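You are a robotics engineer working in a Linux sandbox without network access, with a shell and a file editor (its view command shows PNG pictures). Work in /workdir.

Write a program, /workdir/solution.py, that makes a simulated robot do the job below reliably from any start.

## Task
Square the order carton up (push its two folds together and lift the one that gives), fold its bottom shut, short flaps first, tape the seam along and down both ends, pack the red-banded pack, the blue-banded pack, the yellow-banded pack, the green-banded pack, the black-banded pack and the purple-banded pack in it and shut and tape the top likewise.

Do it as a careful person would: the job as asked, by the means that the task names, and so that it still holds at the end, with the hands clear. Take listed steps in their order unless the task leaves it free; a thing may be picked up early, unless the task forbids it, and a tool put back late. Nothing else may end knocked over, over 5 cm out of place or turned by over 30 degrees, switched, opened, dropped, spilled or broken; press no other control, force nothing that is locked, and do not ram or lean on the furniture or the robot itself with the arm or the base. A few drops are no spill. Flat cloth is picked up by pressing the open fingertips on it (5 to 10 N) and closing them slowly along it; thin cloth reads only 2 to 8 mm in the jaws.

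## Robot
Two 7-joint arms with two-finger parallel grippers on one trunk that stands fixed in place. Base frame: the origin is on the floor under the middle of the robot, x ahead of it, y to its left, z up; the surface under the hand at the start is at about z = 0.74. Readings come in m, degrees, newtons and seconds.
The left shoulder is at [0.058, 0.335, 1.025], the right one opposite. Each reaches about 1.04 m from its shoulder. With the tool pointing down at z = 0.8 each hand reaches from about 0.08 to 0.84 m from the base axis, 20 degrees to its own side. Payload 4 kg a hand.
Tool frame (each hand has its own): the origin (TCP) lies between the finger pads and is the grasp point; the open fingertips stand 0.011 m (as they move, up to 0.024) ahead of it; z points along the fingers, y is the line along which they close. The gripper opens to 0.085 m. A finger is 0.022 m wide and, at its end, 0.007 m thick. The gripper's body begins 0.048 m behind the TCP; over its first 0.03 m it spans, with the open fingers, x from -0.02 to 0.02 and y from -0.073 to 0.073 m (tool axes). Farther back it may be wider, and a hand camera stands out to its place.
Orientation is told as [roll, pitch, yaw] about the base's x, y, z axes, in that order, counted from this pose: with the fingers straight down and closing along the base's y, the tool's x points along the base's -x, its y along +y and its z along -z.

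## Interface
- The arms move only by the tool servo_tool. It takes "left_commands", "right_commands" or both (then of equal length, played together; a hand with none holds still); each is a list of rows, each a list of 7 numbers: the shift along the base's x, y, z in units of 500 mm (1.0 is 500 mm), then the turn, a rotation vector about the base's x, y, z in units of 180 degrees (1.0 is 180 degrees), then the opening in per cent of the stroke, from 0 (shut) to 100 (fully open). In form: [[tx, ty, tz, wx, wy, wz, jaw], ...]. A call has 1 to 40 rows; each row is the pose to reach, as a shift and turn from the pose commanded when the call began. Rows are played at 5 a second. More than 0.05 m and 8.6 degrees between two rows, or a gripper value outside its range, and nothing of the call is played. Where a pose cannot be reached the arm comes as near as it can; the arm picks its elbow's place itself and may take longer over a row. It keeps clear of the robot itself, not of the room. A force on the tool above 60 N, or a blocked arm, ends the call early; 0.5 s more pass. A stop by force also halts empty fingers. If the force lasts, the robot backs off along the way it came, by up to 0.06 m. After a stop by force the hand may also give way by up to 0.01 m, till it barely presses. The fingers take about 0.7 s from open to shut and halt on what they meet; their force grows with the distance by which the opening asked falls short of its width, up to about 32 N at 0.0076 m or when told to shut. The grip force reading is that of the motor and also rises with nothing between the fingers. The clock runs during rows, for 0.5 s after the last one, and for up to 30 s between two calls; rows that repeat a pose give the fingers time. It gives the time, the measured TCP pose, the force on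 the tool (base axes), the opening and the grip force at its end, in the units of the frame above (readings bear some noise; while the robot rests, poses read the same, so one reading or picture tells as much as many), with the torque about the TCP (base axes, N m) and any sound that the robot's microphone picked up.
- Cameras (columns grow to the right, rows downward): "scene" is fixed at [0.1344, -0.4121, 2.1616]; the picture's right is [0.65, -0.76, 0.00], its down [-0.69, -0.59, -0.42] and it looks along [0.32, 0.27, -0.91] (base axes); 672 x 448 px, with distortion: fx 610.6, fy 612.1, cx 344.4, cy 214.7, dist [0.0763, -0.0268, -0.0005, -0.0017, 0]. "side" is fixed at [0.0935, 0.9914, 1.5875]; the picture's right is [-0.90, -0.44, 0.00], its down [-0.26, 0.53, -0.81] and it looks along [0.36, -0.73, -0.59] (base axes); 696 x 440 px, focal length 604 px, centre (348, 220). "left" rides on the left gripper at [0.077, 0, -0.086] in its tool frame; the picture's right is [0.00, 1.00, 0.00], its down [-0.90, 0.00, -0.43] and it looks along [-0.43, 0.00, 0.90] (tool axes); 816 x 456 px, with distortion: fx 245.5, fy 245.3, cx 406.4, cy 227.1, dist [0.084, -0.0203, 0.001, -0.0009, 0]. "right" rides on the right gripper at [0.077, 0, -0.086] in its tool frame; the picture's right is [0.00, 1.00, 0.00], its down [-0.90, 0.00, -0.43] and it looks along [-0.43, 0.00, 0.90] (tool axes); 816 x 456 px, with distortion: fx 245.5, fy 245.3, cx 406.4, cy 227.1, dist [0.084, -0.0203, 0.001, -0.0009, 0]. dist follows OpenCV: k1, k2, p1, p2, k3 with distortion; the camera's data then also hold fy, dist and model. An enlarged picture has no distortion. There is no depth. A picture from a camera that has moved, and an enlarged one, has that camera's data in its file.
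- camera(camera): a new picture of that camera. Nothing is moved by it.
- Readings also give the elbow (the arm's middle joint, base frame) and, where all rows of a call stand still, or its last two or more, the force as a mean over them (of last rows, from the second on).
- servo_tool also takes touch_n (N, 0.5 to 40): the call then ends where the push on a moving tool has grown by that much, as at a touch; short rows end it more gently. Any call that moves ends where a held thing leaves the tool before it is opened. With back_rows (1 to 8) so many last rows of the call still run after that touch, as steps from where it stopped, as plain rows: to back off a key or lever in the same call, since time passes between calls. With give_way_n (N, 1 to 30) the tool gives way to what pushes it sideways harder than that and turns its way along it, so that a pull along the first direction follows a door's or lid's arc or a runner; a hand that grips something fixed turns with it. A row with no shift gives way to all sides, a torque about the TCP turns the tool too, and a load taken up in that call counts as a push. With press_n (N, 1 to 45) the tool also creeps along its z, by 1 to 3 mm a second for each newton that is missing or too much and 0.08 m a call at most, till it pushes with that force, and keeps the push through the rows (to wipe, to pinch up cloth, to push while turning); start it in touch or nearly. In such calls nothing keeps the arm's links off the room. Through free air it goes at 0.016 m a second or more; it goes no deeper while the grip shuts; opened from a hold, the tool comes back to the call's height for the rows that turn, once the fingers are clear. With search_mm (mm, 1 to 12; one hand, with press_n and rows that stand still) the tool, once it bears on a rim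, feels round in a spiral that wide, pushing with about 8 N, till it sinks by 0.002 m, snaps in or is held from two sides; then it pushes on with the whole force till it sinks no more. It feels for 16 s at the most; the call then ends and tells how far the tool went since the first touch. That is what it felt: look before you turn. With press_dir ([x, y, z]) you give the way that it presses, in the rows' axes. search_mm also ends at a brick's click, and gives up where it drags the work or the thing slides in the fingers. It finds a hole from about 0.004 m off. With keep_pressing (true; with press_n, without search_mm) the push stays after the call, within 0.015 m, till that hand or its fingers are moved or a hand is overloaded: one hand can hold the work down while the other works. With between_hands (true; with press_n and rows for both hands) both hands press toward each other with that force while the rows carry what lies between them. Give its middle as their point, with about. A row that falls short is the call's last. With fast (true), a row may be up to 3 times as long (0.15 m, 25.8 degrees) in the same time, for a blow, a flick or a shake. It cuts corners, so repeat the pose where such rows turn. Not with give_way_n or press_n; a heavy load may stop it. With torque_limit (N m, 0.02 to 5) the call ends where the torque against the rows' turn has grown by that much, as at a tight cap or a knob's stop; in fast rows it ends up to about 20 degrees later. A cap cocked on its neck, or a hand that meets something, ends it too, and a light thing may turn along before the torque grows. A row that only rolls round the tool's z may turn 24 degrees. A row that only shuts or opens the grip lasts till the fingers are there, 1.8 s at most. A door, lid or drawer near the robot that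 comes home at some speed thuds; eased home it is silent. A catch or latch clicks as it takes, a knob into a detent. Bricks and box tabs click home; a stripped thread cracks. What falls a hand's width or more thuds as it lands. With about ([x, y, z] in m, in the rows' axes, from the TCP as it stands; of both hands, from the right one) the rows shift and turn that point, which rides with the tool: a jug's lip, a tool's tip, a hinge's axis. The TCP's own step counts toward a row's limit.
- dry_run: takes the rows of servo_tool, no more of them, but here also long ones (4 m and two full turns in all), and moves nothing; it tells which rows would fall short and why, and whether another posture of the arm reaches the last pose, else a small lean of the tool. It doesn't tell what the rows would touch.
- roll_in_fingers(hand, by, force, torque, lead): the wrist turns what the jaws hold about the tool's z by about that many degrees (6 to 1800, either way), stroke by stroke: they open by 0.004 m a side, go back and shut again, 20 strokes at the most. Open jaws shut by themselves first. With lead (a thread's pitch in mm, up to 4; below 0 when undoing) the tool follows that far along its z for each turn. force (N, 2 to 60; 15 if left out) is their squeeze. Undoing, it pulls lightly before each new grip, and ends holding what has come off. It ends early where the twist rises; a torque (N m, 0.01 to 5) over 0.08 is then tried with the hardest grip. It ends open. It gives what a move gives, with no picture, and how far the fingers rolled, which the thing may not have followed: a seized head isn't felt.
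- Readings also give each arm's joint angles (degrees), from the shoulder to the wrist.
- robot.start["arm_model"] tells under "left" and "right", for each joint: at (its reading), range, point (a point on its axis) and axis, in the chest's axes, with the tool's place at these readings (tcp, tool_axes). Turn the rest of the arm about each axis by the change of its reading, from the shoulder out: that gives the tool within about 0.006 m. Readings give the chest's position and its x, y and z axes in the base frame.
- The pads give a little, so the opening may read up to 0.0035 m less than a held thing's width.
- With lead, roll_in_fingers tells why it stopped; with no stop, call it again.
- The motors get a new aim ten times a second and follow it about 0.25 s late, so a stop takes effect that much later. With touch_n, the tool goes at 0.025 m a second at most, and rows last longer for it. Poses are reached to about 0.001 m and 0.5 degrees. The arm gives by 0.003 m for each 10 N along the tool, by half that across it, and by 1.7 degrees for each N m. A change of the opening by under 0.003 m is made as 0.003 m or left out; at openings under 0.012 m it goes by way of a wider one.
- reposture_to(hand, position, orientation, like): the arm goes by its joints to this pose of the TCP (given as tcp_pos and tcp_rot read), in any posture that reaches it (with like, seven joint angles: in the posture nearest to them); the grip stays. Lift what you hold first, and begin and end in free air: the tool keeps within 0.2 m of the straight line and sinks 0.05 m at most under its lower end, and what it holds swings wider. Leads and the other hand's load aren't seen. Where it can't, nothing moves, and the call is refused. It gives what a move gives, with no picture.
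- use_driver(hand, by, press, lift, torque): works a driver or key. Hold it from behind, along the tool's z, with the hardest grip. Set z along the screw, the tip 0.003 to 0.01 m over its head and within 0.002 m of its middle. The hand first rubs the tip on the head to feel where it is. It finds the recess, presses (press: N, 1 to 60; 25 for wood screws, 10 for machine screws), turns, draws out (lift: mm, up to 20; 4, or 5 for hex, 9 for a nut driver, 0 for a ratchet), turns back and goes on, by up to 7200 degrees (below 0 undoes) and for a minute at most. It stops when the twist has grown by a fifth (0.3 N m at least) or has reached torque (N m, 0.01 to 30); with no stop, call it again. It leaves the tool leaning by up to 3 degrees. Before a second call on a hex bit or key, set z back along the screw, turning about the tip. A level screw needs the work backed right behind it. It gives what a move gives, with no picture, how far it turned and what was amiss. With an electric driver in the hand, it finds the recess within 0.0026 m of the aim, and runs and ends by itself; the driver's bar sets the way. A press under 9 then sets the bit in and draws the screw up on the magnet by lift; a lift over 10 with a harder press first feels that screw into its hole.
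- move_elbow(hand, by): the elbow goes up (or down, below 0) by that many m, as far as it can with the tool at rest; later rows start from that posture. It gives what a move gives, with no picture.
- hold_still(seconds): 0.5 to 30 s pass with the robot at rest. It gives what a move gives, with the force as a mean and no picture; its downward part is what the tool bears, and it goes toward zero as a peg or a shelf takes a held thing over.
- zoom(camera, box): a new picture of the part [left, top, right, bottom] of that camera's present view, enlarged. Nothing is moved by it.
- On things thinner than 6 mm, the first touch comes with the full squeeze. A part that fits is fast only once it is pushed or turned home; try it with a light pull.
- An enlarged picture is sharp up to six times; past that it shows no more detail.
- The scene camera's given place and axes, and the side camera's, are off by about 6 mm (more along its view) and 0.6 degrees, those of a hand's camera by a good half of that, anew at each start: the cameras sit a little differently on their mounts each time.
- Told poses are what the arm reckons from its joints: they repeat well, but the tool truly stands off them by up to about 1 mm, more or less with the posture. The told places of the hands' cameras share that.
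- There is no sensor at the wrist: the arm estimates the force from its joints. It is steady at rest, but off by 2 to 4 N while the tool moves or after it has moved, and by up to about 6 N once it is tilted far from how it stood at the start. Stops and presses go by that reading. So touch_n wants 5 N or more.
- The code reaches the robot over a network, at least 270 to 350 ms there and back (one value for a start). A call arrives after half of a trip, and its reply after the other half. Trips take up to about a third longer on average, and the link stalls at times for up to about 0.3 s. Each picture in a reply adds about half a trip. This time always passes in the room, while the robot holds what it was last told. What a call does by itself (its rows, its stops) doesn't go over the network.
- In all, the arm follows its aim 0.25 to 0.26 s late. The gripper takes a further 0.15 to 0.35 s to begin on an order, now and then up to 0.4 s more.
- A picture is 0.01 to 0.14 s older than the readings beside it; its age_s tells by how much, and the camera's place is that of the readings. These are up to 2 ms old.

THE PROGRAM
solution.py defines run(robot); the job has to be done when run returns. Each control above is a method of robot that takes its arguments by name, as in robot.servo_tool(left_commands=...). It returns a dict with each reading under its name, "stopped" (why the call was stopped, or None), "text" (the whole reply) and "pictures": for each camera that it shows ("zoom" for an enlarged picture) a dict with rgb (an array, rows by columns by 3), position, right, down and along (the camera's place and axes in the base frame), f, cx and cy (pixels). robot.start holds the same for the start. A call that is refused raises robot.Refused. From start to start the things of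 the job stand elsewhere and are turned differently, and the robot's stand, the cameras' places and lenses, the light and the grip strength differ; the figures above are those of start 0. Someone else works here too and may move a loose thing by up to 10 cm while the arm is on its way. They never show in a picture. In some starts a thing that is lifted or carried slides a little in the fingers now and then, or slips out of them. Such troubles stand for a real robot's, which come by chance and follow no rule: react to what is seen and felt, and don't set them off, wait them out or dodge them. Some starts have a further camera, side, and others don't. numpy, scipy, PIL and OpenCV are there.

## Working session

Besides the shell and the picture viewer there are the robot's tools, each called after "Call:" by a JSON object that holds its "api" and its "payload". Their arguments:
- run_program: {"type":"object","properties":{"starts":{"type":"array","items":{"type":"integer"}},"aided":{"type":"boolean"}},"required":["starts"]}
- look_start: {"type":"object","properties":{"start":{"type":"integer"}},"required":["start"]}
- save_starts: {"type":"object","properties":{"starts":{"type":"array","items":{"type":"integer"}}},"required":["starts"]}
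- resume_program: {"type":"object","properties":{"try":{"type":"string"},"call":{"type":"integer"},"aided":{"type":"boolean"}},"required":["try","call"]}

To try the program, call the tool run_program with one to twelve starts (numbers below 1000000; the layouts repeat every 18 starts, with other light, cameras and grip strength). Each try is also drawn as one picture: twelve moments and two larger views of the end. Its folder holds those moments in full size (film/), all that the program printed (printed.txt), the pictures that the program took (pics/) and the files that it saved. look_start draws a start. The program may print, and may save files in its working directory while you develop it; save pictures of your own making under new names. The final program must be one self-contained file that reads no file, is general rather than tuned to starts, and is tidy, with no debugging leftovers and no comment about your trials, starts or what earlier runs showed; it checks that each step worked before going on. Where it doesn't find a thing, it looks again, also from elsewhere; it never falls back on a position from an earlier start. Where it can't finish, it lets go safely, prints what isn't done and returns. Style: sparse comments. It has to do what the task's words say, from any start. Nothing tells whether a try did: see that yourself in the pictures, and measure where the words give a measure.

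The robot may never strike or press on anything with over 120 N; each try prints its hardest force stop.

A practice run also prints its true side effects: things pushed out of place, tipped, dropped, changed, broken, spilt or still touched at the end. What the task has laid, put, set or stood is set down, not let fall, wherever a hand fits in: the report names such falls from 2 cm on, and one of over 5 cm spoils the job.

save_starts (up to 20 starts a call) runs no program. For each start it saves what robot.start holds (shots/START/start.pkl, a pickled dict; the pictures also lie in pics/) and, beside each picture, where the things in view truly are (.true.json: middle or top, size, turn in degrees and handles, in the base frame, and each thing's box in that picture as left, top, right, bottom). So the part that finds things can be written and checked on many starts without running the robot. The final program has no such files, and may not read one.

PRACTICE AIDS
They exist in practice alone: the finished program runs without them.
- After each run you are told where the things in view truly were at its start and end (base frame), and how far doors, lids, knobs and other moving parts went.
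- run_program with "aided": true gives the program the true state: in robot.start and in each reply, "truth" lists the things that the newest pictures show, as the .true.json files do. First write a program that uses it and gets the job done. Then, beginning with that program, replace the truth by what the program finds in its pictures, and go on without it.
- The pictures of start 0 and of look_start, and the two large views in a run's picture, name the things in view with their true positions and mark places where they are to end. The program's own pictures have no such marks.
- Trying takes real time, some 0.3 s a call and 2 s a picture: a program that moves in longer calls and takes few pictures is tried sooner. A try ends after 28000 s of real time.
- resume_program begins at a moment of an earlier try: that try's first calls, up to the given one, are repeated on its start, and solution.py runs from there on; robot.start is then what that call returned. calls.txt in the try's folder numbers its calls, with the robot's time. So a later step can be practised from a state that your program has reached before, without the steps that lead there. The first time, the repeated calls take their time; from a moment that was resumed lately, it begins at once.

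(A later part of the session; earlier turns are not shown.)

Call:
{"api": "run_program", "payload": {"starts": [110,111,113,114,116,117,118,119,120,121,122,123], "aided": true}}

```text
start 110: the program ran to its end; ended at 1113 s after 376 calls; force stops 0; side effects: none; picture: runs/063_start110/film.png
truly, at the start (base frame, m): order carton middle [0.595, 0.07, 0.742], turned -90.0 degrees; red-banded pack middle [0.457, 0.326, 0.765], turned 0.0 degrees; order carton inside top [0.533, 0.07, 0.833], turned -90.0 degrees; blue-banded pack middle [0.542, 0.326, 0.765], turned 0.0 degrees; yellow-banded pack middle [0.627, 0.326, 0.765], turned 0.0 degrees; green-banded pack middle [0.712, 0.326, 0.765], turned 0.0 degrees; black-banded pack middle [0.515, -0.46, 0.765], turned 90.0 degrees; purple-banded pack middle [0.725, -0.46, 0.765], turned 90.0 degrees; order carton back bottom flap middle [0.481, -0.11, 0.752], turned to 0.0 degrees (shut 90.0, open 0.0); order carton back wall middle [0.595, -0.11, 0.752], turned to 178.0 degrees (shut 90.0, open 0.0); order carton left bottom flap middle [0.485, 0.09, 0.749], turned to 0.0 degrees (shut 90.0, open 0.0); red tape gun middle [0.594, -0.324, 0.769], turned 0.0 degrees; order carton front bottom flap middle [0.481, 0.07, 0.742], turned to 0.0 degrees (shut 90.0, open 0.0); order carton left wall middle [0.595, 0.09, 0.749], turned to 2.0 degrees (shut 90.0, open 0.0); order carton back top flap middle [0.709, -0.11, 0.752], turned to 0.0 degrees (shut 90.0, open 0.0); order carton left top flap middle [0.705, 0.09, 0.749], turned to 0.0 degrees (shut 90.0, open 0.0)
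truly, at the end (base frame, m): order carton middle [0.539, -0.049, 0.81], turned 147.0 degrees; red-banded pack middle [0.633, 0.077, 0.772], turned -123.0 degrees; order carton inside top [0.588, 0.028, 0.748], turned 147.0 degrees; blue-banded pack middle [0.564, -0.034, 0.772], turned 58.0 degrees; yellow-banded pack middle [0.599, 0.021, 0.772], turned 58.0 degrees; green-banded pack middle [0.512, 0.072, 0.815], turned -34.0 degrees; black-banded pack middle [0.657, -0.015, 0.815], turned 149.0 degrees; purple-banded pack middle [0.587, 0.028, 0.821], turned 147.0 degrees; order carton right top flap middle [0.531, 0.067, 0.874], turned to 90.0 degrees (shut 90.0, open 0.0); red tape gun middle [0.6, -0.327, 0.769], turned 0.0 degrees; order carton right wall middle [0.491, 0.09, 0.81], turned to 87.9 degrees (shut 90.0, open 0.0); order carton back top flap middle [0.608, 0.07, 0.878], turned to 90.2 degrees (shut 90.0, open 0.0); order carton back wall middle [0.632, 0.109, 0.81], turned to 92.1 degrees (shut 90.0, open 0.0); order carton front top flap middle [0.563, -0.011, 0.878], turned to 90.2 degrees (shut 90.0, open 0.0); order carton left top flap middle [0.641, -0.007, 0.874], turned to 90.0 degrees (shut 90.0, open 0.0)
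truly, parts that move: order carton back bottom flap turns from 90 (shut) to 0 (open) degrees: 0 at the start, 0 to 90.3 on the way, 90 at the end; order carton back wall turns from 90 (shut) to 0 (open) degrees: 178 at the start, 45 to 178 on the way, 92.1 at the end; order carton left bottom flap turns from 90 (shut) to 0 (open) degrees: 0 at the start, 0 to 99.6 on the way, 89.7 at the end; order carton front bottom flap turns from 90 (shut) to 0 (open) degrees: 0 at the start, 0 to 90.4 on the way, 90 at the end; order carton left wall turns from 90 (shut) to 0 (open) degrees: 2 at the start, 2 to 135 on the way, 87.9 at the end; order carton back top flap turns from 90 (shut) to 0 (open) degrees: 0 at the start, 0 to 90.3 on the way, 90.2 at the end; order carton left top flap turns from 90 (shut) to 0 (open) degrees: 0 at the start, 0 to 101.5 on the way, 90 at the end; order carton front top flap turns from 90 (shut) to 0 (open) degrees: 0 at the start, -0.9 to 90.3 on the way, 90.2 at the end
18@372 troubles 1

start 111: the program ran to its end; ended at 1125 s after 383 calls; force stops 0; side effects: none; picture: runs/063_start111/film.png
truly, at the start (base frame, m): order carton middle [0.66, 0.044, 0.742], turned -112.0 degrees; red-banded pack middle [0.507, 0.276, 0.765], turned 0.0 degrees; order carton inside top [0.603, 0.067, 0.833], turned -112.0 degrees; blue-banded pack middle [0.596, 0.293, 0.765], turned -1.0 degrees; yellow-banded pack middle [0.677, 0.276, 0.765], turned 0.0 degrees; green-banded pack middle [0.765, 0.276, 0.765], turned -6.0 degrees; black-banded pack middle [0.576, -0.552, 0.765], turned 87.0 degrees; purple-banded pack middle [0.851, -0.538, 0.765], turned 72.0 degrees; yellow hose plug middle [0.485, 0.632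, 0.748], turned -180.0 degrees; green hose plug middle [0.525, 0.567, 0.748], turned -180.0 degrees; red hose plug middle [0.565, 0.622, 0.748], turned -180.0 degrees; order carton back bottom flap middle [0.486, -0.079, 0.752], turned to 0.0 degrees (shut 90.0, open 0.0); order carton back wall middle [0.592, -0.123, 0.752], turned to 178.0 degrees (shut 90.0, open 0.0); white hose plug middle [0.605, 0.562, 0.748], turned -180.0 degrees; blue hose plug middle [0.645, 0.627, 0.748], turned -180.0 degrees; order carton front bottom flap middle [0.555, 0.087, 0.742], turned to 0.0 degrees (shut 90.0, open 0.0)
truly, at the end (base frame, m): order carton middle [0.541, -0.049, 0.81], turned 149.0 degrees; red-banded pack middle [0.633, 0.079, 0.772], turned -121.0 degrees; order carton inside top [0.588, 0.029, 0.748], turned 149.0 degrees; blue-banded pack middle [0.565, -0.033, 0.772], turned 59.0 degrees; yellow-banded pack middle [0.601, 0.021, 0.772], turned 60.0 degrees; green-banded pack middle [0.515, 0.075, 0.815], turned -36.0 degrees; black-banded pack middle [0.658, -0.012, 0.816], turned 151.0 degrees; purple-banded pack middle [0.588, 0.03, 0.821], turned 149.0 degrees; order carton right top flap middle [0.531, 0.065, 0.874], turned to 89.9 degrees (shut 90.0, open 0.0); order carton right wall middle [0.491, 0.088, 0.81], turned to 89.1 degrees (shut 90.0, open 0.0); order carton back top flap middle [0.61, 0.07, 0.878], turned to 90.2 degrees (shut 90.0, open 0.0); red tape gun middle [0.636, -0.36, 0.769], turned -9.0 degrees; order carton back wall middle [0.633, 0.109, 0.81], turned to 90.9 degrees (shut 90.0, open 0.0); order carton front top flap middle [0.564, -0.01, 0.878], turned to 90.2 degrees (shut 90.0, open 0.0); white hose plug middle [0.605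, 0.562, 0.748], turned -180.0 degrees; order carton left top flap middle [0.643, -0.005, 0.874], turned to 89.9 degrees (shut 90.0, open 0.0)
truly, parts that move: order carton back bottom flap turns from 90 (shut) to 0 (open) degrees: 0 at the start, 0 to 90.3 on the way, 90 at the end; order carton back wall turns from 90 (shut) to 0 (open) degrees: 178 at the start, 45 to 178 on the way, 90.9 at the end; order carton front bottom flap turns from 90 (shut) to 0 (open) degrees: 0 at the start, 0 to 90.5 on the way, 90 at the end; order carton left bottom flap turns from 90 (shut) to 0 (open) degrees: 0 at the start, 0 to 99.3 on the way, 89.7 at the end; order carton back top flap turns from 90 (shut) to 0 (open) degrees: 0 at the start, 0 to 90.3 on the way, 90.2 at the end; order carton left wall turns from 90 (shut) to 0 (open) degrees: 2 at the start, 2 to 135 on the way, 89.1 at the end; order carton left top flap turns from 90 (shut) to 0 (open) degrees: 0 at the start, 0 to 100.7 on the way, 89.9 at the end; order carton front top flap turns from 90 (shut) to 0 (open) degrees: 0 at the start, 0 to 90.4 on the way, 90.2 at the end
18@379 troubles 1

start 113: the program ran to its end; ended at 1100 s after 372 calls; force stops 0; side effects: none; picture: runs/063_start113/film.png
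truly, at the start (base frame, m): order carton middle [0.606, 0.177, 0.742], turned -85.0 degrees; red-banded pack middle [0.5, 0.457, 0.765], turned 6.0 degrees; order carton inside top [0.544, 0.171, 0.833], turned -85.0 degrees; blue-banded pack middle [0.594, 0.459, 0.765], turned 1.0 degrees; yellow-banded pack middle [0.677, 0.426, 0.765], turned 0.0 degrees; green-banded pack middle [0.762, 0.426, 0.765], turned 0.0 degrees; black-banded pack middle [0.545, -0.369, 0.765], turned 91.0 degrees; purple-banded pack middle [0.746, -0.413, 0.765], turned 74.0 degrees; order carton back bottom flap middle [0.509, -0.012, 0.752], turned to 0.0 degrees (shut 90.0, open 0.0); order carton left bottom flap middle [0.495, 0.187, 0.749], turned to 0.0 degrees (shut 90.0, open 0.0); order carton left wall middle [0.604, 0.197, 0.749], turned to 2.0 degrees (shut 90.0, open 0.0); order carton back wall middle [0.622, -0.002, 0.752], turned to 178.0 degrees (shut 90.0, open 0.0); order carton front bottom flap middle [0.493, 0.167, 0.742], turned to 0.0 degrees (shut 90.0, open 0.0); green hose plug middle [0.525, 0.717, 0.748], turned -180.0 degrees; white hose plug middle [0.605, 0.712, 0.748], turned -180.0 degrees; order carton left top flap middle [0.714, 0.207, 0.749], turned to 0.0 degrees (shut 90.0, open 0.0)
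truly, at the end (base frame, m): order carton middle [0.538, -0.051, 0.81], turned 148.0 degrees; red-banded pack middle [0.63, 0.076, 0.772], turned -122.0 degrees; order carton inside top [0.586, 0.027, 0.748], turned 148.0 degrees; blue-banded pack middle [0.563, -0.035, 0.772], turned 58.0 degrees; yellow-banded pack middle [0.597, 0.018, 0.772], turned 59.0 degrees; green-banded pack middle [0.511, 0.07, 0.815], turned -36.0 degrees; black-banded pack middle [0.656, -0.016, 0.815], turned 150.0 degrees; order carton right top flap middle [0.529, 0.063, 0.874], turned to 90.0 degrees (shut 90.0, open 0.0); order carton right wall middle [0.489, 0.087, 0.81], turned to 88.5 degrees (shut 90.0, open 0.0); order carton front top flap middle [0.562, -0.013, 0.878], turned to 90.2 degrees (shut 90.0, open 0.0); order carton back top flap middle [0.607, 0.068, 0.878], turned to 90.2 degrees (shut 90.0, open 0.0); order carton back wall middle [0.631, 0.107, 0.81], turned to 91.5 degrees (shut 90.0, open 0.0); order carton left top flap middle [0.64, -0.008, 0.874], turned to 90.0 degrees (shut 90.0, open 0.0); red tape gun middle [0.723, -0.229, 0.769], turned -2.0 degrees; order carton left wall middle [0.68, -0.031, 0.81], turned to 88.5 degrees (shut 90.0, open 0.0); order carton front bottom flap middle [0.562, -0.013, 0.742], turned to 90.0 degrees (shut 90.0, open 0.0)
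truly, parts that move: order carton back bottom flap turns from 90 (shut) to 0 (open) degrees: 0 at the start, 0 to 90.3 on the way, 90 at the end; order carton left bottom flap turns from 90 (shut) to 0 (open) degrees: 0 at the start, -0.2 to 99.4 on the way, 89.7 at the end; order carton left wall turns from 90 (shut) to 0 (open) degrees: 2 at the start, 2 to 135 on the way, 88.5 at the end; order carton back wall turns from 90 (shut) to 0 (open) degrees: 178 at the start, 45 to 178 on the way, 91.5 at the end; order carton front bottom flap turns from 90 (shut) to 0 (open) degrees: 0 at the start, 0 to 90.5 on the way, 90 at the end; order carton left top flap turns from 90 (shut) to 0 (open) degrees: 0 at the start, 0 to 101.5 on the way, 90 at the end; order carton front top flap turns from 90 (shut) to 0 (open) degrees: 0 at the start, 0 to 90.4 on the way, 90.2 at the end; order carton back top flap turns from 90 (shut) to 0 (open) degrees: 0 at the start, 0 to 90.3 on the way, 90.2 at the end
18@368 troubles 1

start 114: the program ran to its end; ended at 489 s after 171 calls; force stops 0; side effects: none; picture: runs/063_start114/film.png
truly, at the start (base frame, m): order carton middle [0.535, 0.097, 0.742], turned -85.0 degrees; red-banded pack middle [0.404, 0.358, 0.765], turned 6.0 degrees; order carton inside top [0.473, 0.091, 0.833], turned -85.0 degrees; blue-banded pack middle [0.492, 0.326, 0.765], turned 0.0 degrees; yellow-banded pack middle [0.575, 0.321, 0.765], turned 2.0 degrees; green-banded pack middle [0.708, 0.309, 0.765], turned -2.0 degrees; black-banded pack middle [0.471, -0.497, 0.765], turned 95.0 degrees; purple-banded pack middle [0.758, -0.469, 0.765], turned 72.0 degrees; order carton back wall middle [0.552, -0.083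, 0.752], turned to 178.0 degrees (shut 90.0, open 0.0); order carton back bottom flap middle [0.438, -0.093, 0.752], turned to 0.0 degrees (shut 90.0, open 0.0); order carton back top flap middle [0.665, -0.072, 0.752], turned to 0.0 degrees (shut 90.0, open 0.0); red tape gun middle [0.588, -0.32, 0.769], turned -2.0 degrees; order carton left wall middle [0.533, 0.117, 0.749], turned to 2.0 degrees (shut 90.0, open 0.0); order carton front bottom flap middle [0.421, 0.086, 0.742], turned to 0.0 degrees (shut 90.0, open 0.0); order carton left bottom flap middle [0.423, 0.106, 0.749], turned to 0.0 degrees (shut 90.0, open 0.0); order carton front top flap middle [0.648, 0.107, 0.742], turned to 0.0 degrees (shut 90.0, open 0.0)
truly, at the end (base frame, m): order carton middle [0.543, 0.019, 0.899], turned -43.0 degrees; red-banded pack middle [0.404, 0.358, 0.765], turned 6.0 degrees; order carton inside top [0.605, 0.086, 0.961], turned -43.0 degrees; blue-banded pack middle [0.492, 0.326, 0.765], turned 0.0 degrees; yellow-banded pack middle [0.575, 0.321, 0.765], turned 2.0 degrees; green-banded pack middle [0.708, 0.309, 0.765], turned -2.0 degrees; black-banded pack middle [0.471, -0.497, 0.765], turned 95.0 degrees; purple-banded pack middle [0.758, -0.469, 0.765], turned 72.0 degrees; order carton left wall middle [0.524, 0.162, 0.899], turned to 89.5 degrees (shut 90.0, open 0.0); order carton left bottom flap middle [0.557, 0.13, 0.965], turned to 87.9 degrees (shut 90.0, open 0.0); order carton back bottom flap middle [0.648, 0.129, 1.0], turned to 43.8 degrees (shut 90.0, open 0.0); order carton front bottom flap middle [0.567, 0.045, 0.995], turned to 52.0 degrees (shut 90.0, open 0.0); order carton left top flap middle [0.524, 0.162, 0.789], turned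 to -0.0 degrees (shut 90.0, open 0.0); order carton back wall middle [0.669, 0.152, 0.899], turned to 90.5 degrees (shut 90.0, open 0.0); red tape gun middle [0.602, -0.32, 0.769], turned -2.0 degrees; order carton right bottom flap middle [0.655, 0.041, 0.965], turned to 87.4 degrees (shut 90.0, open 0.0)
truly, parts that move: order carton back wall turns from 90 (shut) to 0 (open) degrees: 178 at the start, 45 to 178 on the way, 90.5 at the end; order carton back bottom flap turns from 90 (shut) to 0 (open) degrees: 0 at the start, 0 to 89.2 on the way, 43.8 at the end; order carton back top flap turns from 90 (shut) to 0 (open) degrees: 0 at the start, 0 to 7.7 on the way, 7.7 at the end; order carton left wall turns from 90 (shut) to 0 (open) degrees: 2 at the start, 2 to 135 on the way, 89.5 at the end; order carton front bottom flap turns from 90 (shut) to 0 (open) degrees: 0 at the start, 0 to 90.5 on the way, 52 at the end; order carton left bottom flap turns from 90 (shut) to 0 (open) degrees: 0 at the start, -0.2 to 99.8 on the way, 87.9 at the end; order carton front top flap turns from 90 (shut) to 0 (open) degrees: 0 at the start, 0 to 1.1 on the way, 1.1 at the end; order carton left top flap turns from 90 (shut) to 0 (open) degrees: 0 at the start, 0 to 0 on the way, -0 at the end
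GAVE UP tape the bottom
5@87 troubles 5

start 116: the program ran to its end; ended at 395 s after 128 calls; force stops 0; side effects: none; picture: runs/063_start116/film.png
truly, at the start (base frame, m): order carton middle [0.567, 0.004, 0.742], turned -66.0 degrees; red-banded pack middle [0.455, 0.279, 0.765], turned 2.0 degrees; order carton inside top [0.51, -0.021, 0.833], turned -66.0 degrees; blue-banded pack middle [0.542, 0.276, 0.765], turned 0.0 degrees; yellow-banded pack middle [0.63, 0.32, 0.765], turned 1.0 degrees; green-banded pack middle [0.771, 0.156, 0.765], turned -16.0 degrees; black-banded pack middle [0.517, -0.532, 0.765], turned 109.0 degrees; purple-banded pack middle [0.745, -0.553, 0.765], turned 113.0 degrees; order carton back bottom flap middle [0.535, -0.207, 0.752], turned to 0.0 degrees (shut 90.0, open 0.0); red tape gun middle [0.61, -0.349, 0.769], turned -2.0 degrees; order carton left wall middle [0.559, 0.022, 0.749], turned to 2.0 degrees (shut 90.0, open 0.0); order carton left top flap middle [0.66, 0.066, 0.749], turned to 0.0 degrees (shut 90.0, open 0.0); order carton back wall middle [0.639, -0.161, 0.752], turned to 178.0 degrees (shut 90.0, open 0.0); order carton left bottom flap middle [0.458, -0.022, 0.749], turned to 0.0 degrees (shut 90.0, open 0.0); order carton front top flap middle [0.672, 0.049, 0.742], turned to 0.0 degrees (shut 90.0, open 0.0); order carton front bottom flap middle [0.463, -0.042, 0.742], turned to 0.0 degrees (shut 90.0, open 0.0)
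truly, at the end (base frame, m): order carton middle [0.579, -0.016, 0.742], turned -67.0 degrees; red-banded pack middle [0.455, 0.279, 0.765], turned 2.0 degrees; order carton inside top [0.521, -0.04, 0.833], turned -67.0 degrees; blue-banded pack middle [0.542, 0.276, 0.765], turned 0.0 degrees; yellow-banded pack middle [0.63, 0.32, 0.765], turned 1.0 degrees; green-banded pack middle [0.771, 0.156, 0.765], turned -16.0 degrees; black-banded pack middle [0.517, -0.532, 0.765], turned 109.0 degrees; purple-banded pack middle [0.745, -0.553, 0.765], turned 113.0 degrees; order carton back bottom flap middle [0.544, -0.226, 0.752], turned to 0.0 degrees (shut 90.0, open 0.0); red tape gun middle [0.616, -0.38, 0.769], turned -5.0 degrees; green hose plug middle [0.475, 0.567, 0.748], turned -180.0 degrees; white hose plug middle [0.555, 0.562, 0.748], turned -180.0 degrees; order carton back wall middle [0.648, -0.181, 0.752], turned to 178.0 degrees (shut 90.0, open 0.0); order carton front bottom flap middle [0.474, -0.06, 0.742], turned to 0.0 degrees (shut 90.0, open 0.0); yellow hose plug middle [0.435, 0.632, 0.748], turned -180.0 degrees; order carton left bottom flap middle [0.47, -0.04, 0.749], turned to 0.0 degrees (shut 90.0, open 0.0)
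truly, parts that move: order carton back bottom flap turns from 90 (shut) to 0 (open) degrees: 0 at the start, 0 to 0 on the way, 0 at the end; order carton left wall turns from 90 (shut) to 0 (open) degrees: 2 at the start, 2 to 2 on the way, 2 at the end; order carton left top flap turns from 90 (shut) to 0 (open) degrees: 0 at the start, 0 to 0 on the way, 0 at the end; order carton back wall turns from 90 (shut) to 0 (open) degrees: 178 at the start, 178 to 178 on the way, 178 at the end; order carton left bottom flap turns from 90 (shut) to 0 (open) degrees: 0 at the start, 0 to 0 on the way, 0 at the end; order carton front top flap turns from 90 (shut) to 0 (open) degrees: 0 at the start, 0 to 0 on the way, 0 at the end; order carton front bottom flap turns from 90 (shut) to 0 (open) degrees: 0 at the start, 0 to 0 on the way, 0 at the end; order carton back top flap turns from 90 (shut) to 0 (open) degrees: 0 at the start, 0 to 0 on the way, 0 at the end
GAVE UP stand it bottom up
2@36 troubles 5

start 117: the program ran to its end; ended at 1100 s after 370 calls; force stops 0; side effects: none; picture: runs/063_start117/film.png
truly, at the start (base frame, m): order carton middle [0.617, 0.087, 0.742], turned -88.0 degrees; red-banded pack middle [0.439, 0.275, 0.765], turned -1.0 degrees; order carton inside top [0.555, 0.085, 0.833], turned -88.0 degrees; blue-banded pack middle [0.525, 0.319, 0.765], turned 0.0 degrees; yellow-banded pack middle [0.612, 0.327, 0.765], turned -1.0 degrees; green-banded pack middle [0.818, 0.293, 0.765], turned -24.0 degrees; black-banded pack middle [0.499, -0.484, 0.765], turned 103.0 degrees; purple-banded pack middle [0.85, -0.454, 0.765], turned 110.0 degrees; order carton left bottom flap middle [0.506, 0.104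, 0.749], turned to 0.0 degrees (shut 90.0, open 0.0); order carton left wall middle [0.616, 0.107, 0.749], turned to 2.0 degrees (shut 90.0, open 0.0); order carton back bottom flap middle [0.508, -0.096, 0.752], turned to 0.0 degrees (shut 90.0, open 0.0); order carton front bottom flap middle [0.503, 0.084, 0.742], turned to 0.0 degrees (shut 90.0, open 0.0); order carton left top flap middle [0.726, 0.11, 0.749], turned to 0.0 degrees (shut 90.0, open 0.0); order carton back wall middle [0.622, -0.093, 0.752], turned to 178.0 degrees (shut 90.0, open 0.0); red tape gun middle [0.617, -0.282, 0.769], turned -7.0 degrees; order carton front top flap middle [0.731, 0.09, 0.742], turned to 0.0 degrees (shut 90.0, open 0.0)
truly, at the end (base frame, m): order carton middle [0.538, -0.051, 0.81], turned 149.0 degrees; red-banded pack middle [0.63, 0.076, 0.773], turned -121.0 degrees; order carton inside top [0.585, 0.028, 0.748], turned 149.0 degrees; blue-banded pack middle [0.563, -0.035, 0.772], turned 59.0 degrees; green-banded pack middle [0.512, 0.072, 0.816], turned -34.0 degrees; black-banded pack middle [0.658, -0.015, 0.815], turned 150.0 degrees; purple-banded pack middle [0.586, 0.026, 0.821], turned 149.0 degrees; order carton right top flap middle [0.528, 0.063, 0.874], turned to 90.0 degrees (shut 90.0, open 0.0); order carton right wall middle [0.489, 0.086, 0.81], turned to 89.1 degrees (shut 90.0, open 0.0); red tape gun middle [0.621, -0.303, 0.769], turned -12.0 degrees; order carton back top flap middle [0.607, 0.068, 0.878], turned to 90.2 degrees (shut 90.0, open 0.0); order carton back wall middle [0.631, 0.108, 0.81], turned to 90.9 degrees (shut 90.0, open 0.0); order carton front top flap middle [0.562, -0.012, 0.878], turned to 90.2 degrees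 (shut 90.0, open 0.0); green hose plug middle [0.475, 0.617, 0.748], turned -180.0 degrees; white hose plug middle [0.555, 0.612, 0.748], turned -180.0 degrees; order carton left top flap middle [0.641, -0.006, 0.874], turned to 90.0 degrees (shut 90.0, open 0.0)
truly, parts that move: order carton left bottom flap turns from 90 (shut) to 0 (open) degrees: 0 at the start, 0 to 99.7 on the way, 89.7 at the end; order carton left wall turns from 90 (shut) to 0 (open) degrees: 2 at the start, 2 to 135 on the way, 89.1 at the end; order carton back bottom flap turns from 90 (shut) to 0 (open) degrees: 0 at the start, 0 to 90.3 on the way, 90 at the end; order carton front bottom flap turns from 90 (shut) to 0 (open) degrees: 0 at the start, 0 to 90.5 on the way, 90 at the end; order carton left top flap turns from 90 (shut) to 0 (open) degrees: 0 at the start, 0 to 101.3 on the way, 90 at the end; order carton back wall turns from 90 (shut) to 0 (open) degrees: 178 at the start, 45 to 178 on the way, 90.9 at the end; order carton front top flap turns from 90 (shut) to 0 (open) degrees: 0 at the start, 0 to 90.4 on the way, 90.2 at the end; order carton back top flap turns from 90 (shut) to 0 (open) degrees: 0 at the start, 0 to 90.3 on the way, 90.2 at the end
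18@366 troubles 0

start 118: the program ran to its end; ended at 770 s after 249 calls; force stops 5, the hardest at 87 N; side effects: none; picture: runs/063_start118/film.png
truly, at the start (base frame, m): order carton middle [0.638, 0.141, 0.742], turned -86.0 degrees; red-banded pack middle [0.502, 0.329, 0.765], turned 8.0 degrees; order carton inside top [0.576, 0.137, 0.833], turned -86.0 degrees; blue-banded pack middle [0.594, 0.392, 0.765], turned 2.0 degrees; yellow-banded pack middle [0.677, 0.376, 0.765], turned 0.0 degrees; green-banded pack middle [0.855, 0.371, 0.765], turned -24.0 degrees; black-banded pack middle [0.559, -0.432, 0.765], turned 68.0 degrees; purple-banded pack middle [0.773, -0.429, 0.765], turned 71.0 degrees; order carton left bottom flap middle [0.527, 0.154, 0.749], turned to 0.0 degrees (shut 90.0, open 0.0); order carton front bottom flap middle [0.524, 0.134, 0.742], turned to 0.0 degrees (shut 90.0, open 0.0); order carton left wall middle [0.637, 0.161, 0.749], turned to 2.0 degrees (shut 90.0, open 0.0); order carton back bottom flap middle [0.536, -0.046, 0.752], turned to 0.0 degrees (shut 90.0, open 0.0); order carton left top flap middle [0.746, 0.168, 0.749], turned to 0.0 degrees (shut 90.0, open 0.0); order carton front top flap middle [0.751, 0.148, 0.742], turned to 0.0 degrees (shut 90.0, open 0.0); red tape gun middle [0.633, -0.243, 0.769], turned -14.0 degrees; order carton back wall middle [0.649, -0.038, 0.752], turned to 178.0 degrees (shut 90.0, open 0.0)
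truly, at the end (base frame, m): order carton middle [0.566, 0.005, 0.899], turned -43.0 degrees; red-banded pack middle [0.502, 0.329, 0.765], turned 8.0 degrees; order carton inside top [0.628, 0.072, 0.961], turned -43.0 degrees; blue-banded pack middle [0.594, 0.392, 0.765], turned 2.0 degrees; yellow-banded pack middle [0.677, 0.376, 0.765], turned 0.0 degrees; green-banded pack middle [0.855, 0.371, 0.765], turned -24.0 degrees; black-banded pack middle [0.559, -0.432, 0.765], turned 68.0 degrees; purple-banded pack middle [0.773, -0.429, 0.765], turned 71.0 degrees; order carton left bottom flap middle [0.576, 0.119, 0.987], turned to 58.6 degrees (shut 90.0, open 0.0); order carton left wall middle [0.548, 0.147, 0.899], turned to 88.6 degrees (shut 90.0, open 0.0); order carton back bottom flap middle [0.694, 0.137, 1.013], turned to -0.1 degrees (shut 90.0, open 0.0); order carton left top flap middle [0.548, 0.147, 0.789], turned to 0.0 degrees (shut 90.0, open 0.0); order carton front bottom flap middle [0.566, 0.004, 1.013], turned to -0.9 degrees (shut 90.0, open 0.0); order carton back wall middle [0.693, 0.137, 0.899], turned to 91.4 degrees (shut 90.0, open 0.0); red tape gun middle [0.633, -0.243, 0.769], turned -14.0 degrees; order carton right bottom flap middle [0.684, 0.021, 0.988], turned to 56.8 degrees (shut 90.0, open 0.0)
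truly, parts that move: order carton left bottom flap turns from 90 (shut) to 0 (open) degrees: 0 at the start, -0.1 to 101.9 on the way, 58.6 at the end; order carton front bottom flap turns from 90 (shut) to 0 (open) degrees: 0 at the start, -1 to 2 on the way, -0.9 at the end; order carton left wall turns from 90 (shut) to 0 (open) degrees: 2 at the start, 2 to 135 on the way, 88.6 at the end; order carton back bottom flap turns from 90 (shut) to 0 (open) degrees: 0 at the start, -0.1 to 0 on the way, -0.1 at the end; order carton left top flap turns from 90 (shut) to 0 (open) degrees: 0 at the start, 0 to 0 on the way, 0 at the end; order carton front top flap turns from 90 (shut) to 0 (open) degrees: 0 at the start, -3.1 to 2.1 on the way, 0.6 at the end; order carton back wall turns from 90 (shut) to 0 (open) degrees: 178 at the start, 45 to 178 on the way, 91.4 at the end; order carton right bottom flap turns from 90 (shut) to 0 (open) degrees: -0 at the start, -0 to 103.3 on the way, 56.8 at the end
GAVE UP tape the bottom
5@158 troubles 7

start 119: the program ran to its end; ended at 1237 s after 418 calls; force stops 0; side effects: none; picture: runs/063_start119/film.png
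truly, at the start (base frame, m): order carton middle [0.594, 0.034, 0.742], turned -79.0 degrees; red-banded pack middle [0.499, 0.304, 0.765], turned 5.0 degrees; order carton inside top [0.533, 0.023, 0.833], turned -79.0 degrees; blue-banded pack middle [0.592, 0.276, 0.765], turned 0.0 degrees; yellow-banded pack middle [0.677, 0.276, 0.765], turned 0.0 degrees; green-banded pack middle [0.769, 0.236, 0.765], turned -4.0 degrees; black-banded pack middle [0.578, -0.506, 0.765], turned 116.0 degrees; purple-banded pack middle [0.814, -0.524, 0.765], turned 80.0 degrees; order carton back bottom flap middle [0.515, -0.164, 0.752], turned to 0.0 degrees (shut 90.0, open 0.0); order carton left bottom flap middle [0.482, 0.034, 0.749], turned to 0.0 degrees (shut 90.0, open 0.0); order carton left wall middle [0.59, 0.054, 0.749], turned to 2.0 degrees (shut 90.0, open 0.0); order carton front bottom flap middle [0.482, 0.013, 0.742], turned to 0.0 degrees (shut 90.0, open 0.0); order carton back wall middle [0.627, -0.143, 0.752], turned to 178.0 degrees (shut 90.0, open 0.0); order carton left top flap middle [0.698, 0.074, 0.749], turned to 0.0 degrees (shut 90.0, open 0.0); order carton front top flap middle [0.706, 0.055, 0.742], turned to 0.0 degrees (shut 90.0, open 0.0); red tape gun middle [0.63, -0.341, 0.769], turned 4.0 degrees
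truly, at the end (base frame, m): order carton middle [0.541, -0.049, 0.81], turned 148.0 degrees; red-banded pack middle [0.634, 0.077, 0.773], turned -122.0 degrees; order carton inside top [0.589, 0.029, 0.748], turned 148.0 degrees; blue-banded pack middle [0.568, -0.035, 0.772], turned 58.0 degrees; yellow-banded pack middle [0.602, 0.021, 0.772], turned 59.0 degrees; green-banded pack middle [0.516, 0.073, 0.815], turned -33.0 degrees; black-banded pack middle [0.661, -0.014, 0.815], turned 151.0 degrees; purple-banded pack middle [0.592, 0.026, 0.821], turned -31.0 degrees; order carton right top flap middle [0.532, 0.065, 0.874], turned to 89.9 degrees (shut 90.0, open 0.0); order carton right wall middle [0.493, 0.088, 0.81], turned to 89.1 degrees (shut 90.0, open 0.0); red tape gun middle [0.631, -0.341, 0.769], turned 4.0 degrees; order carton back top flap middle [0.611, 0.069, 0.878], turned to 90.2 degrees (shut 90.0, open 0.0); green hose plug middle [0.525, 0.567, 0.748], turned -180.0 degrees; order carton front top flap middle [0.565, -0.011, 0.878], turned to 90.2 degrees (shut 90.0, open 0.0); order carton back wall middle [0.635, 0.108, 0.81], turned to 90.9 degrees (shut 90.0, open 0.0); white hose plug middle [0.605, 0.562, 0.748], turned -180.0 degrees
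truly, parts that move: order carton back bottom flap turns from 90 (shut) to 0 (open) degrees: 0 at the start, 0 to 90.3 on the way, 90 at the end; order carton left bottom flap turns from 90 (shut) to 0 (open) degrees: 0 at the start, -0.4 to 100.3 on the way, 89.7 at the end; order carton left wall turns from 90 (shut) to 0 (open) degrees: 2 at the start, 2 to 135 on the way, 89.1 at the end; order carton front bottom flap turns from 90 (shut) to 0 (open) degrees: 0 at the start, 0 to 90.6 on the way, 90 at the end; order carton back wall turns from 90 (shut) to 0 (open) degrees: 178 at the start, 45 to 178 on the way, 90.9 at the end; order carton left top flap turns from 90 (shut) to 0 (open) degrees: 0 at the start, 0 to 102.6 on the way, 89.9 at the end; order carton front top flap turns from 90 (shut) to 0 (open) degrees: 0 at the start, 0 to 90.5 on the way, 90.2 at the end; order carton back top flap turns from 90 (shut) to 0 (open) degrees: 0 at the start, 0 to 90.3 on the way, 90.2 at the end
18@413 troubles 3

start 120: the program ran to its end; ended at 1073 s after 359 calls; force stops 0; side effects: none; picture: runs/063_start120/film.png
truly, at the start (base frame, m): order carton middle [0.595, 0.12, 0.742], turned -90.0 degrees; red-banded pack middle [0.457, 0.376, 0.765], turned 0.0 degrees; order carton inside top [0.533, 0.12, 0.833], turned -90.0 degrees; blue-banded pack middle [0.542, 0.376, 0.765], turned 0.0 degrees; yellow-banded pack middle [0.627, 0.376, 0.765], turned 0.0 degrees; green-banded pack middle [0.712, 0.376, 0.765], turned 0.0 degrees; black-banded pack middle [0.514, -0.41, 0.765], turned 90.0 degrees; purple-banded pack middle [0.724, -0.41, 0.765], turned 90.0 degrees; order carton back bottom flap middle [0.481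, -0.06, 0.752], turned to 0.0 degrees (shut 90.0, open 0.0); order carton back wall middle [0.595, -0.06, 0.752], turned to 178.0 degrees (shut 90.0, open 0.0); red tape gun middle [0.594, -0.275, 0.769], turned 0.0 degrees; order carton front bottom flap middle [0.481, 0.12, 0.742], turned to 0.0 degrees (shut 90.0, open 0.0); order carton left bottom flap middle [0.485, 0.14, 0.749], turned to 0.0 degrees (shut 90.0, open 0.0); order carton back top flap middle [0.709, -0.06, 0.752], turned to 0.0 degrees (shut 90.0, open 0.0); order carton left wall middle [0.595, 0.14, 0.749], turned to 2.0 degrees (shut 90.0, open 0.0); green hose plug middle [0.475, 0.667, 0.748], turned -180.0 degrees
truly, at the end (base frame, m): order carton middle [0.54, -0.05, 0.81], turned 147.0 degrees; red-banded pack middle [0.634, 0.076, 0.772], turned -123.0 degrees; order carton inside top [0.589, 0.027, 0.748], turned 147.0 degrees; blue-banded pack middle [0.565, -0.034, 0.772], turned 57.0 degrees; yellow-banded pack middle [0.6, 0.018, 0.772], turned 58.0 degrees; green-banded pack middle [0.515, 0.075, 0.814], turned -37.0 degrees; black-banded pack middle [0.657, -0.019, 0.816], turned 150.0 degrees; purple-banded pack middle [0.586, 0.028, 0.821], turned 148.0 degrees; order carton right top flap middle [0.532, 0.066, 0.874], turned to 90.0 degrees (shut 90.0, open 0.0); order carton right wall middle [0.493, 0.09, 0.81], turned to 87.9 degrees (shut 90.0, open 0.0); red tape gun middle [0.601, -0.274, 0.769], turned 0.0 degrees; order carton back top flap middle [0.609, 0.07, 0.878], turned to 90.2 degrees (shut 90.0, open 0.0); order carton back wall middle [0.634, 0.108, 0.81], turned to 92.1 degrees (shut 90.0, open 0.0); order carton front top flap middle [0.564, -0.011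, 0.878], turned to 90.2 degrees (shut 90.0, open 0.0); order carton left top flap middle [0.642, -0.008, 0.874], turned to 90.0 degrees (shut 90.0, open 0.0)
truly, parts that move: order carton back bottom flap turns from 90 (shut) to 0 (open) degrees: 0 at the start, 0 to 90.3 on the way, 90 at the end; order carton back wall turns from 90 (shut) to 0 (open) degrees: 178 at the start, 45 to 178 on the way, 92.1 at the end; order carton front bottom flap turns from 90 (shut) to 0 (open) degrees: 0 at the start, 0 to 90.4 on the way, 90 at the end; order carton left bottom flap turns from 90 (shut) to 0 (open) degrees: 0 at the start, 0 to 99.7 on the way, 89.7 at the end; order carton back top flap turns from 90 (shut) to 0 (open) degrees: 0 at the start, 0 to 90.3 on the way, 90.2 at the end; order carton left wall turns from 90 (shut) to 0 (open) degrees: 2 at the start, 2 to 135 on the way, 87.9 at the end; order carton left top flap turns from 90 (shut) to 0 (open) degrees: 0 at the start, 0 to 102.8 on the way, 90 at the end; order carton front top flap turns from 90 (shut) to 0 (open) degrees: 0 at the start, -0.6 to 90.3 on the way, 90.2 at the end
18@355 troubles 0

start 121: the program ran to its end; ended at 1274 s after 434 calls; force stops 0; side effects: none; picture: runs/063_start121/film.png
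truly, at the start (base frame, m): order carton middle [0.583, 0.17, 0.742], turned -92.0 degrees; red-banded pack middle [0.407, 0.426, 0.765], turned 0.0 degrees; order carton inside top [0.521, 0.172, 0.833], turned -92.0 degrees; blue-banded pack middle [0.492, 0.426, 0.765], turned 0.0 degrees; yellow-banded pack middle [0.577, 0.426, 0.765], turned 0.0 degrees; green-banded pack middle [0.662, 0.426, 0.765], turned 0.0 degrees; black-banded pack middle [0.464, -0.36, 0.765], turned 90.0 degrees; purple-banded pack middle [0.674, -0.36, 0.765], turned 90.0 degrees; order carton back bottom flap middle [0.464, -0.006, 0.752], turned to 0.0 degrees (shut 90.0, open 0.0); order carton left bottom flap middle [0.474, 0.194, 0.749], turned to 0.0 degrees (shut 90.0, open 0.0); order carton back wall middle [0.578, -0.01, 0.752], turned to 178.0 degrees (shut 90.0, open 0.0); order carton front bottom flap middle [0.469, 0.174, 0.742], turned to 0.0 degrees (shut 90.0, open 0.0); red tape gun middle [0.544, -0.225, 0.769], turned 0.0 degrees; order carton left wall middle [0.584, 0.19, 0.749], turned to 2.0 degrees (shut 90.0, open 0.0); order carton back top flap middle [0.692, -0.013, 0.752], turned to 0.0 degrees (shut 90.0, open 0.0)
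truly, at the end (base frame, m): order carton middle [0.537, -0.052, 0.81], turned 147.0 degrees; red-banded pack middle [0.633, 0.073, 0.772], turned -123.0 degrees; order carton inside top [0.587, 0.025, 0.748], turned 147.0 degrees; blue-banded pack middle [0.564, -0.038, 0.772], turned 57.0 degrees; yellow-banded pack middle [0.599, 0.015, 0.772], turned 57.0 degrees; green-banded pack middle [0.512, 0.07, 0.814], turned -36.0 degrees; black-banded pack middle [0.655, -0.022, 0.816], turned 150.0 degrees; purple-banded pack middle [0.585, 0.023, 0.821], turned 147.0 degrees; red tape gun middle [0.544, -0.225, 0.769], turned 0.0 degrees; order carton right top flap middle [0.53, 0.063, 0.874], turned to 89.9 degrees (shut 90.0, open 0.0); order carton front top flap middle [0.562, -0.014, 0.878], turned to 90.2 degrees (shut 90.0, open 0.0); order carton right wall middle [0.491, 0.087, 0.81], turned to 88.6 degrees (shut 90.0, open 0.0); order carton back top flap middle [0.608, 0.066, 0.878], turned to 90.2 degrees (shut 90.0, open 0.0); order carton left top flap middle [0.64, -0.01, 0.874], turned to 89.9 degrees (shut 90.0, open 0.0); order carton back wall middle [0.633, 0.105, 0.81], turned to 91.4 degrees (shut 90.0, open 0.0); order carton left wall middle [0.679, -0.034, 0.81], turned to 88.6 degrees (shut 90.0, open 0.0)
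truly, parts that move: order carton back bottom flap turns from 90 (shut) to 0 (open) degrees: 0 at the start, -0.1 to 90.3 on the way, 90 at the end; order carton left bottom flap turns from 90 (shut) to 0 (open) degrees: 0 at the start, -0.3 to 99.7 on the way, 89.7 at the end; order carton back wall turns from 90 (shut) to 0 (open) degrees: 178 at the start, 45 to 178 on the way, 91.4 at the end; order carton front bottom flap turns from 90 (shut) to 0 (open) degrees: 0 at the start, -0.5 to 90.4 on the way, 90 at the end; order carton left wall turns from 90 (shut) to 0 (open) degrees: 2 at the start, 2 to 135 on the way, 88.6 at the end; order carton back top flap turns from 90 (shut) to 0 (open) degrees: 0 at the start, 0 to 90.3 on the way, 90.2 at the end; order carton left top flap turns from 90 (shut) to 0 (open) degrees: 0 at the start, 0 to 101.1 on the way, 89.9 at the end; order carton front top flap turns from 90 (shut) to 0 (open) degrees: 0 at the start, -0.4 to 90.4 on the way, 90.2 at the end
18@420 troubles 3

start 122: the program ran to its end; ended at 174 s after 73 calls; force stops 0; side effects: none; picture: runs/063_start122/film.png
truly, at the start (base frame, m): order carton middle [0.42, 0.114, 0.742], turned -79.0 degrees; red-banded pack middle [0.334, 0.357, 0.765], turned 1.0 degrees; order carton inside top [0.359, 0.101, 0.833], turned -79.0 degrees; blue-banded pack middle [0.441, 0.353, 0.765], turned -2.0 degrees; yellow-banded pack middle [0.527, 0.376, 0.765], turned 0.0 degrees; green-banded pack middle [0.654, 0.318, 0.765], turned 9.0 degrees; black-banded pack middle [0.432, -0.427, 0.765], turned 95.0 degrees; purple-banded pack middle [0.632, -0.423, 0.765], turned 103.0 degrees; order carton back wall middle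 [0.455, -0.063, 0.752], turned to 178.0 degrees (shut 90.0, open 0.0); order carton back top flap middle [0.567, -0.04, 0.752], turned to 0.0 degrees (shut 90.0, open 0.0); order carton back bottom flap middle [0.343, -0.085, 0.752], turned to 0.0 degrees (shut 90.0, open 0.0); order carton left top flap middle [0.524, 0.155, 0.749], turned to 0.0 degrees (shut 90.0, open 0.0); order carton left wall middle [0.416, 0.133, 0.749], turned to 2.0 degrees (shut 90.0, open 0.0); order carton front top flap middle [0.531, 0.136, 0.742], turned to 0.0 degrees (shut 90.0, open 0.0); order carton front bottom flap middle [0.308, 0.091, 0.742], turned to 0.0 degrees (shut 90.0, open 0.0); order carton left bottom flap middle [0.308, 0.112, 0.749], turned to 0.0 degrees (shut 90.0, open 0.0)
truly, at the end (base frame, m): red-banded pack middle [0.334, 0.357, 0.765], turned 1.0 degrees; order carton inside top [0.359, 0.101, 0.833], turned -79.0 degrees; blue-banded pack middle [0.441, 0.353, 0.765], turned -2.0 degrees; yellow-banded pack middle [0.527, 0.376, 0.765], turned 0.0 degrees; green-banded pack middle [0.654, 0.318, 0.765], turned 9.0 degrees; black-banded pack middle [0.432, -0.427, 0.765], turned 95.0 degrees; purple-banded pack middle [0.632, -0.423, 0.765], turned 103.0 degrees; red tape gun middle [0.501, -0.292, 0.769], turned -2.0 degrees; order carton left wall middle [0.416, 0.133, 0.749], turned to 2.0 degrees (shut 90.0, open 0.0); order carton left top flap middle [0.524, 0.155, 0.749], turned to 0.0 degrees (shut 90.0, open 0.0); order carton right bottom flap middle [0.351, -0.104, 0.745], turned to -0.0 degrees (shut 90.0, open 0.0); order carton front top flap middle [0.531, 0.136, 0.742], turned to 0.0 degrees (shut 90.0, open 0.0); order carton back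 bottom flap middle [0.343, -0.085, 0.752], turned to 0.0 degrees (shut 90.0, open 0.0); order carton right wall middle [0.459, -0.083, 0.745], turned to 2.0 degrees (shut 90.0, open 0.0); order carton left bottom flap middle [0.308, 0.112, 0.749], turned to 0.0 degrees (shut 90.0, open 0.0); order carton back wall middle [0.455, -0.063, 0.752], turned to 178.0 degrees (shut 90.0, open 0.0)
truly, parts that move: order carton back wall turns from 90 (shut) to 0 (open) degrees: 178 at the start, 178 to 178 on the way, 178 at the end; order carton back top flap turns from 90 (shut) to 0 (open) degrees: 0 at the start, 0 to 0 on the way, 0 at the end; order carton back bottom flap turns from 90 (shut) to 0 (open) degrees: 0 at the start, 0 to 0 on the way, 0 at the end; order carton left top flap turns from 90 (shut) to 0 (open) degrees: 0 at the start, 0 to 0 on the way, 0 at the end; order carton left wall turns from 90 (shut) to 0 (open) degrees: 2 at the start, 2 to 2 on the way, 2 at the end; order carton front top flap turns from 90 (shut) to 0 (open) degrees: 0 at the start, 0 to 0 on the way, 0 at the end; order carton front bottom flap turns from 90 (shut) to 0 (open) degrees: 0 at the start, 0 to 0 on the way, 0 at the end; order carton left bottom flap turns from 90 (shut) to 0 (open) degrees: 0 at the start, 0 to 0 on the way, 0 at the end
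GAVE UP square the carton
1@18 troubles 5

start 123: the program ran to its end; ended at 1327 s after 465 calls; force stops 0; side effects: none; picture: runs/063_start123/film.png
truly, at the start (base frame, m): order carton middle [0.643, -0.007, 0.742], turned -91.0 degrees; red-banded pack middle [0.507, 0.261, 0.765], turned 1.0 degrees; order carton inside top [0.581, -0.006, 0.833], turned -91.0 degrees; blue-banded pack middle [0.589, 0.294, 0.765], turned -2.0 degrees; yellow-banded pack middle [0.677, 0.276, 0.765], turned 0.0 degrees; green-banded pack middle [0.783, 0.235, 0.765], turned 15.0 degrees; black-banded pack middle [0.545, -0.532, 0.765], turned 93.0 degrees; purple-banded pack middle [0.822, -0.548, 0.765], turned 84.0 degrees; order carton back bottom flap middle [0.526, -0.185, 0.752], turned to 0.0 degrees (shut 90.0, open 0.0); order carton right bottom flap middle [0.53, -0.205, 0.745], turned to -0.0 degrees (shut 90.0, open 0.0); order carton back wall middle [0.64, -0.187, 0.752], turned to 178.0 degrees (shut 90.0, open 0.0); order carton front bottom flap middle [0.529, -0.005, 0.742], turned to 0.0 degrees (shut 90.0, open 0.0); order carton left bottom flap middle [0.533, 0.015, 0.749], turned to 0.0 degrees (shut 90.0, open 0.0); order carton left wall middle [0.643, 0.013, 0.749], turned to 2.0 degrees (shut 90.0, open 0.0); order carton back top flap middle [0.754, -0.189, 0.752], turned to 0.0 degrees (shut 90.0, open 0.0); yellow hose plug middle [0.485, 0.632, 0.748], turned -180.0 degrees
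truly, at the end (base frame, m): order carton middle [0.539, -0.048, 0.81], turned 148.0 degrees; red-banded pack middle [0.633, 0.079, 0.772], turned -122.0 degrees; order carton inside top [0.587, 0.03, 0.748], turned 148.0 degrees; blue-banded pack middle [0.565, -0.033, 0.772], turned 59.0 degrees; yellow-banded pack middle [0.601, 0.021, 0.772], turned 59.0 degrees; green-banded pack middle [0.517, 0.079, 0.814], turned -35.0 degrees; black-banded pack middle [0.658, -0.014, 0.816], turned 150.0 degrees; purple-banded pack middle [0.587, 0.029, 0.821], turned 149.0 degrees; order carton right top flap middle [0.53, 0.066, 0.874], turned to 89.9 degrees (shut 90.0, open 0.0); order carton right wall middle [0.491, 0.089, 0.81], turned to 89.4 degrees (shut 90.0, open 0.0); order carton back top flap middle [0.61, 0.071, 0.878], turned to 90.2 degrees (shut 90.0, open 0.0); order carton back wall middle [0.634, 0.11, 0.81], turned to 90.6 degrees (shut 90.0, open 0.0); order carton front top flap middle [0.563, -0.009, 0.878], turned to 90.2 degrees (shut 90.0, open 0.0); white hose plug middle [0.605, 0.562, 0.748], turned -180.0 degrees; red tape gun middle [0.707, -0.371, 0.769], turned -1.0 degrees; order carton left top flap middle [0.642, -0.004, 0.874], turned to 89.9 degrees (shut 90.0, open 0.0)
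truly, parts that move: order carton back bottom flap turns from 90 (shut) to 0 (open) degrees: 0 at the start, 0 to 90.3 on the way, 90 at the end; order carton right bottom flap turns from 90 (shut) to 0 (open) degrees: -0 at the start, -0 to 100.8 on the way, 89.7 at the end; order carton back wall turns from 90 (shut) to 0 (open) degrees: 178 at the start, 45 to 178 on the way, 90.6 at the end; order carton front bottom flap turns from 90 (shut) to 0 (open) degrees: 0 at the start, 0 to 90.5 on the way, 90 at the end; order carton left bottom flap turns from 90 (shut) to 0 (open) degrees: 0 at the start, -0.3 to 99.6 on the way, 89.7 at the end; order carton left wall turns from 90 (shut) to 0 (open) degrees: 2 at the start, 2 to 135 on the way, 89.4 at the end; order carton back top flap turns from 90 (shut) to 0 (open) degrees: 0 at the start, 0 to 90.3 on the way, 90.2 at the end; order carton front top flap turns from 90 (shut) to 0 (open) degrees: 0 at the start, 0 to 90.4 on the way, 90.2 at the end
18@461 troubles 3
```

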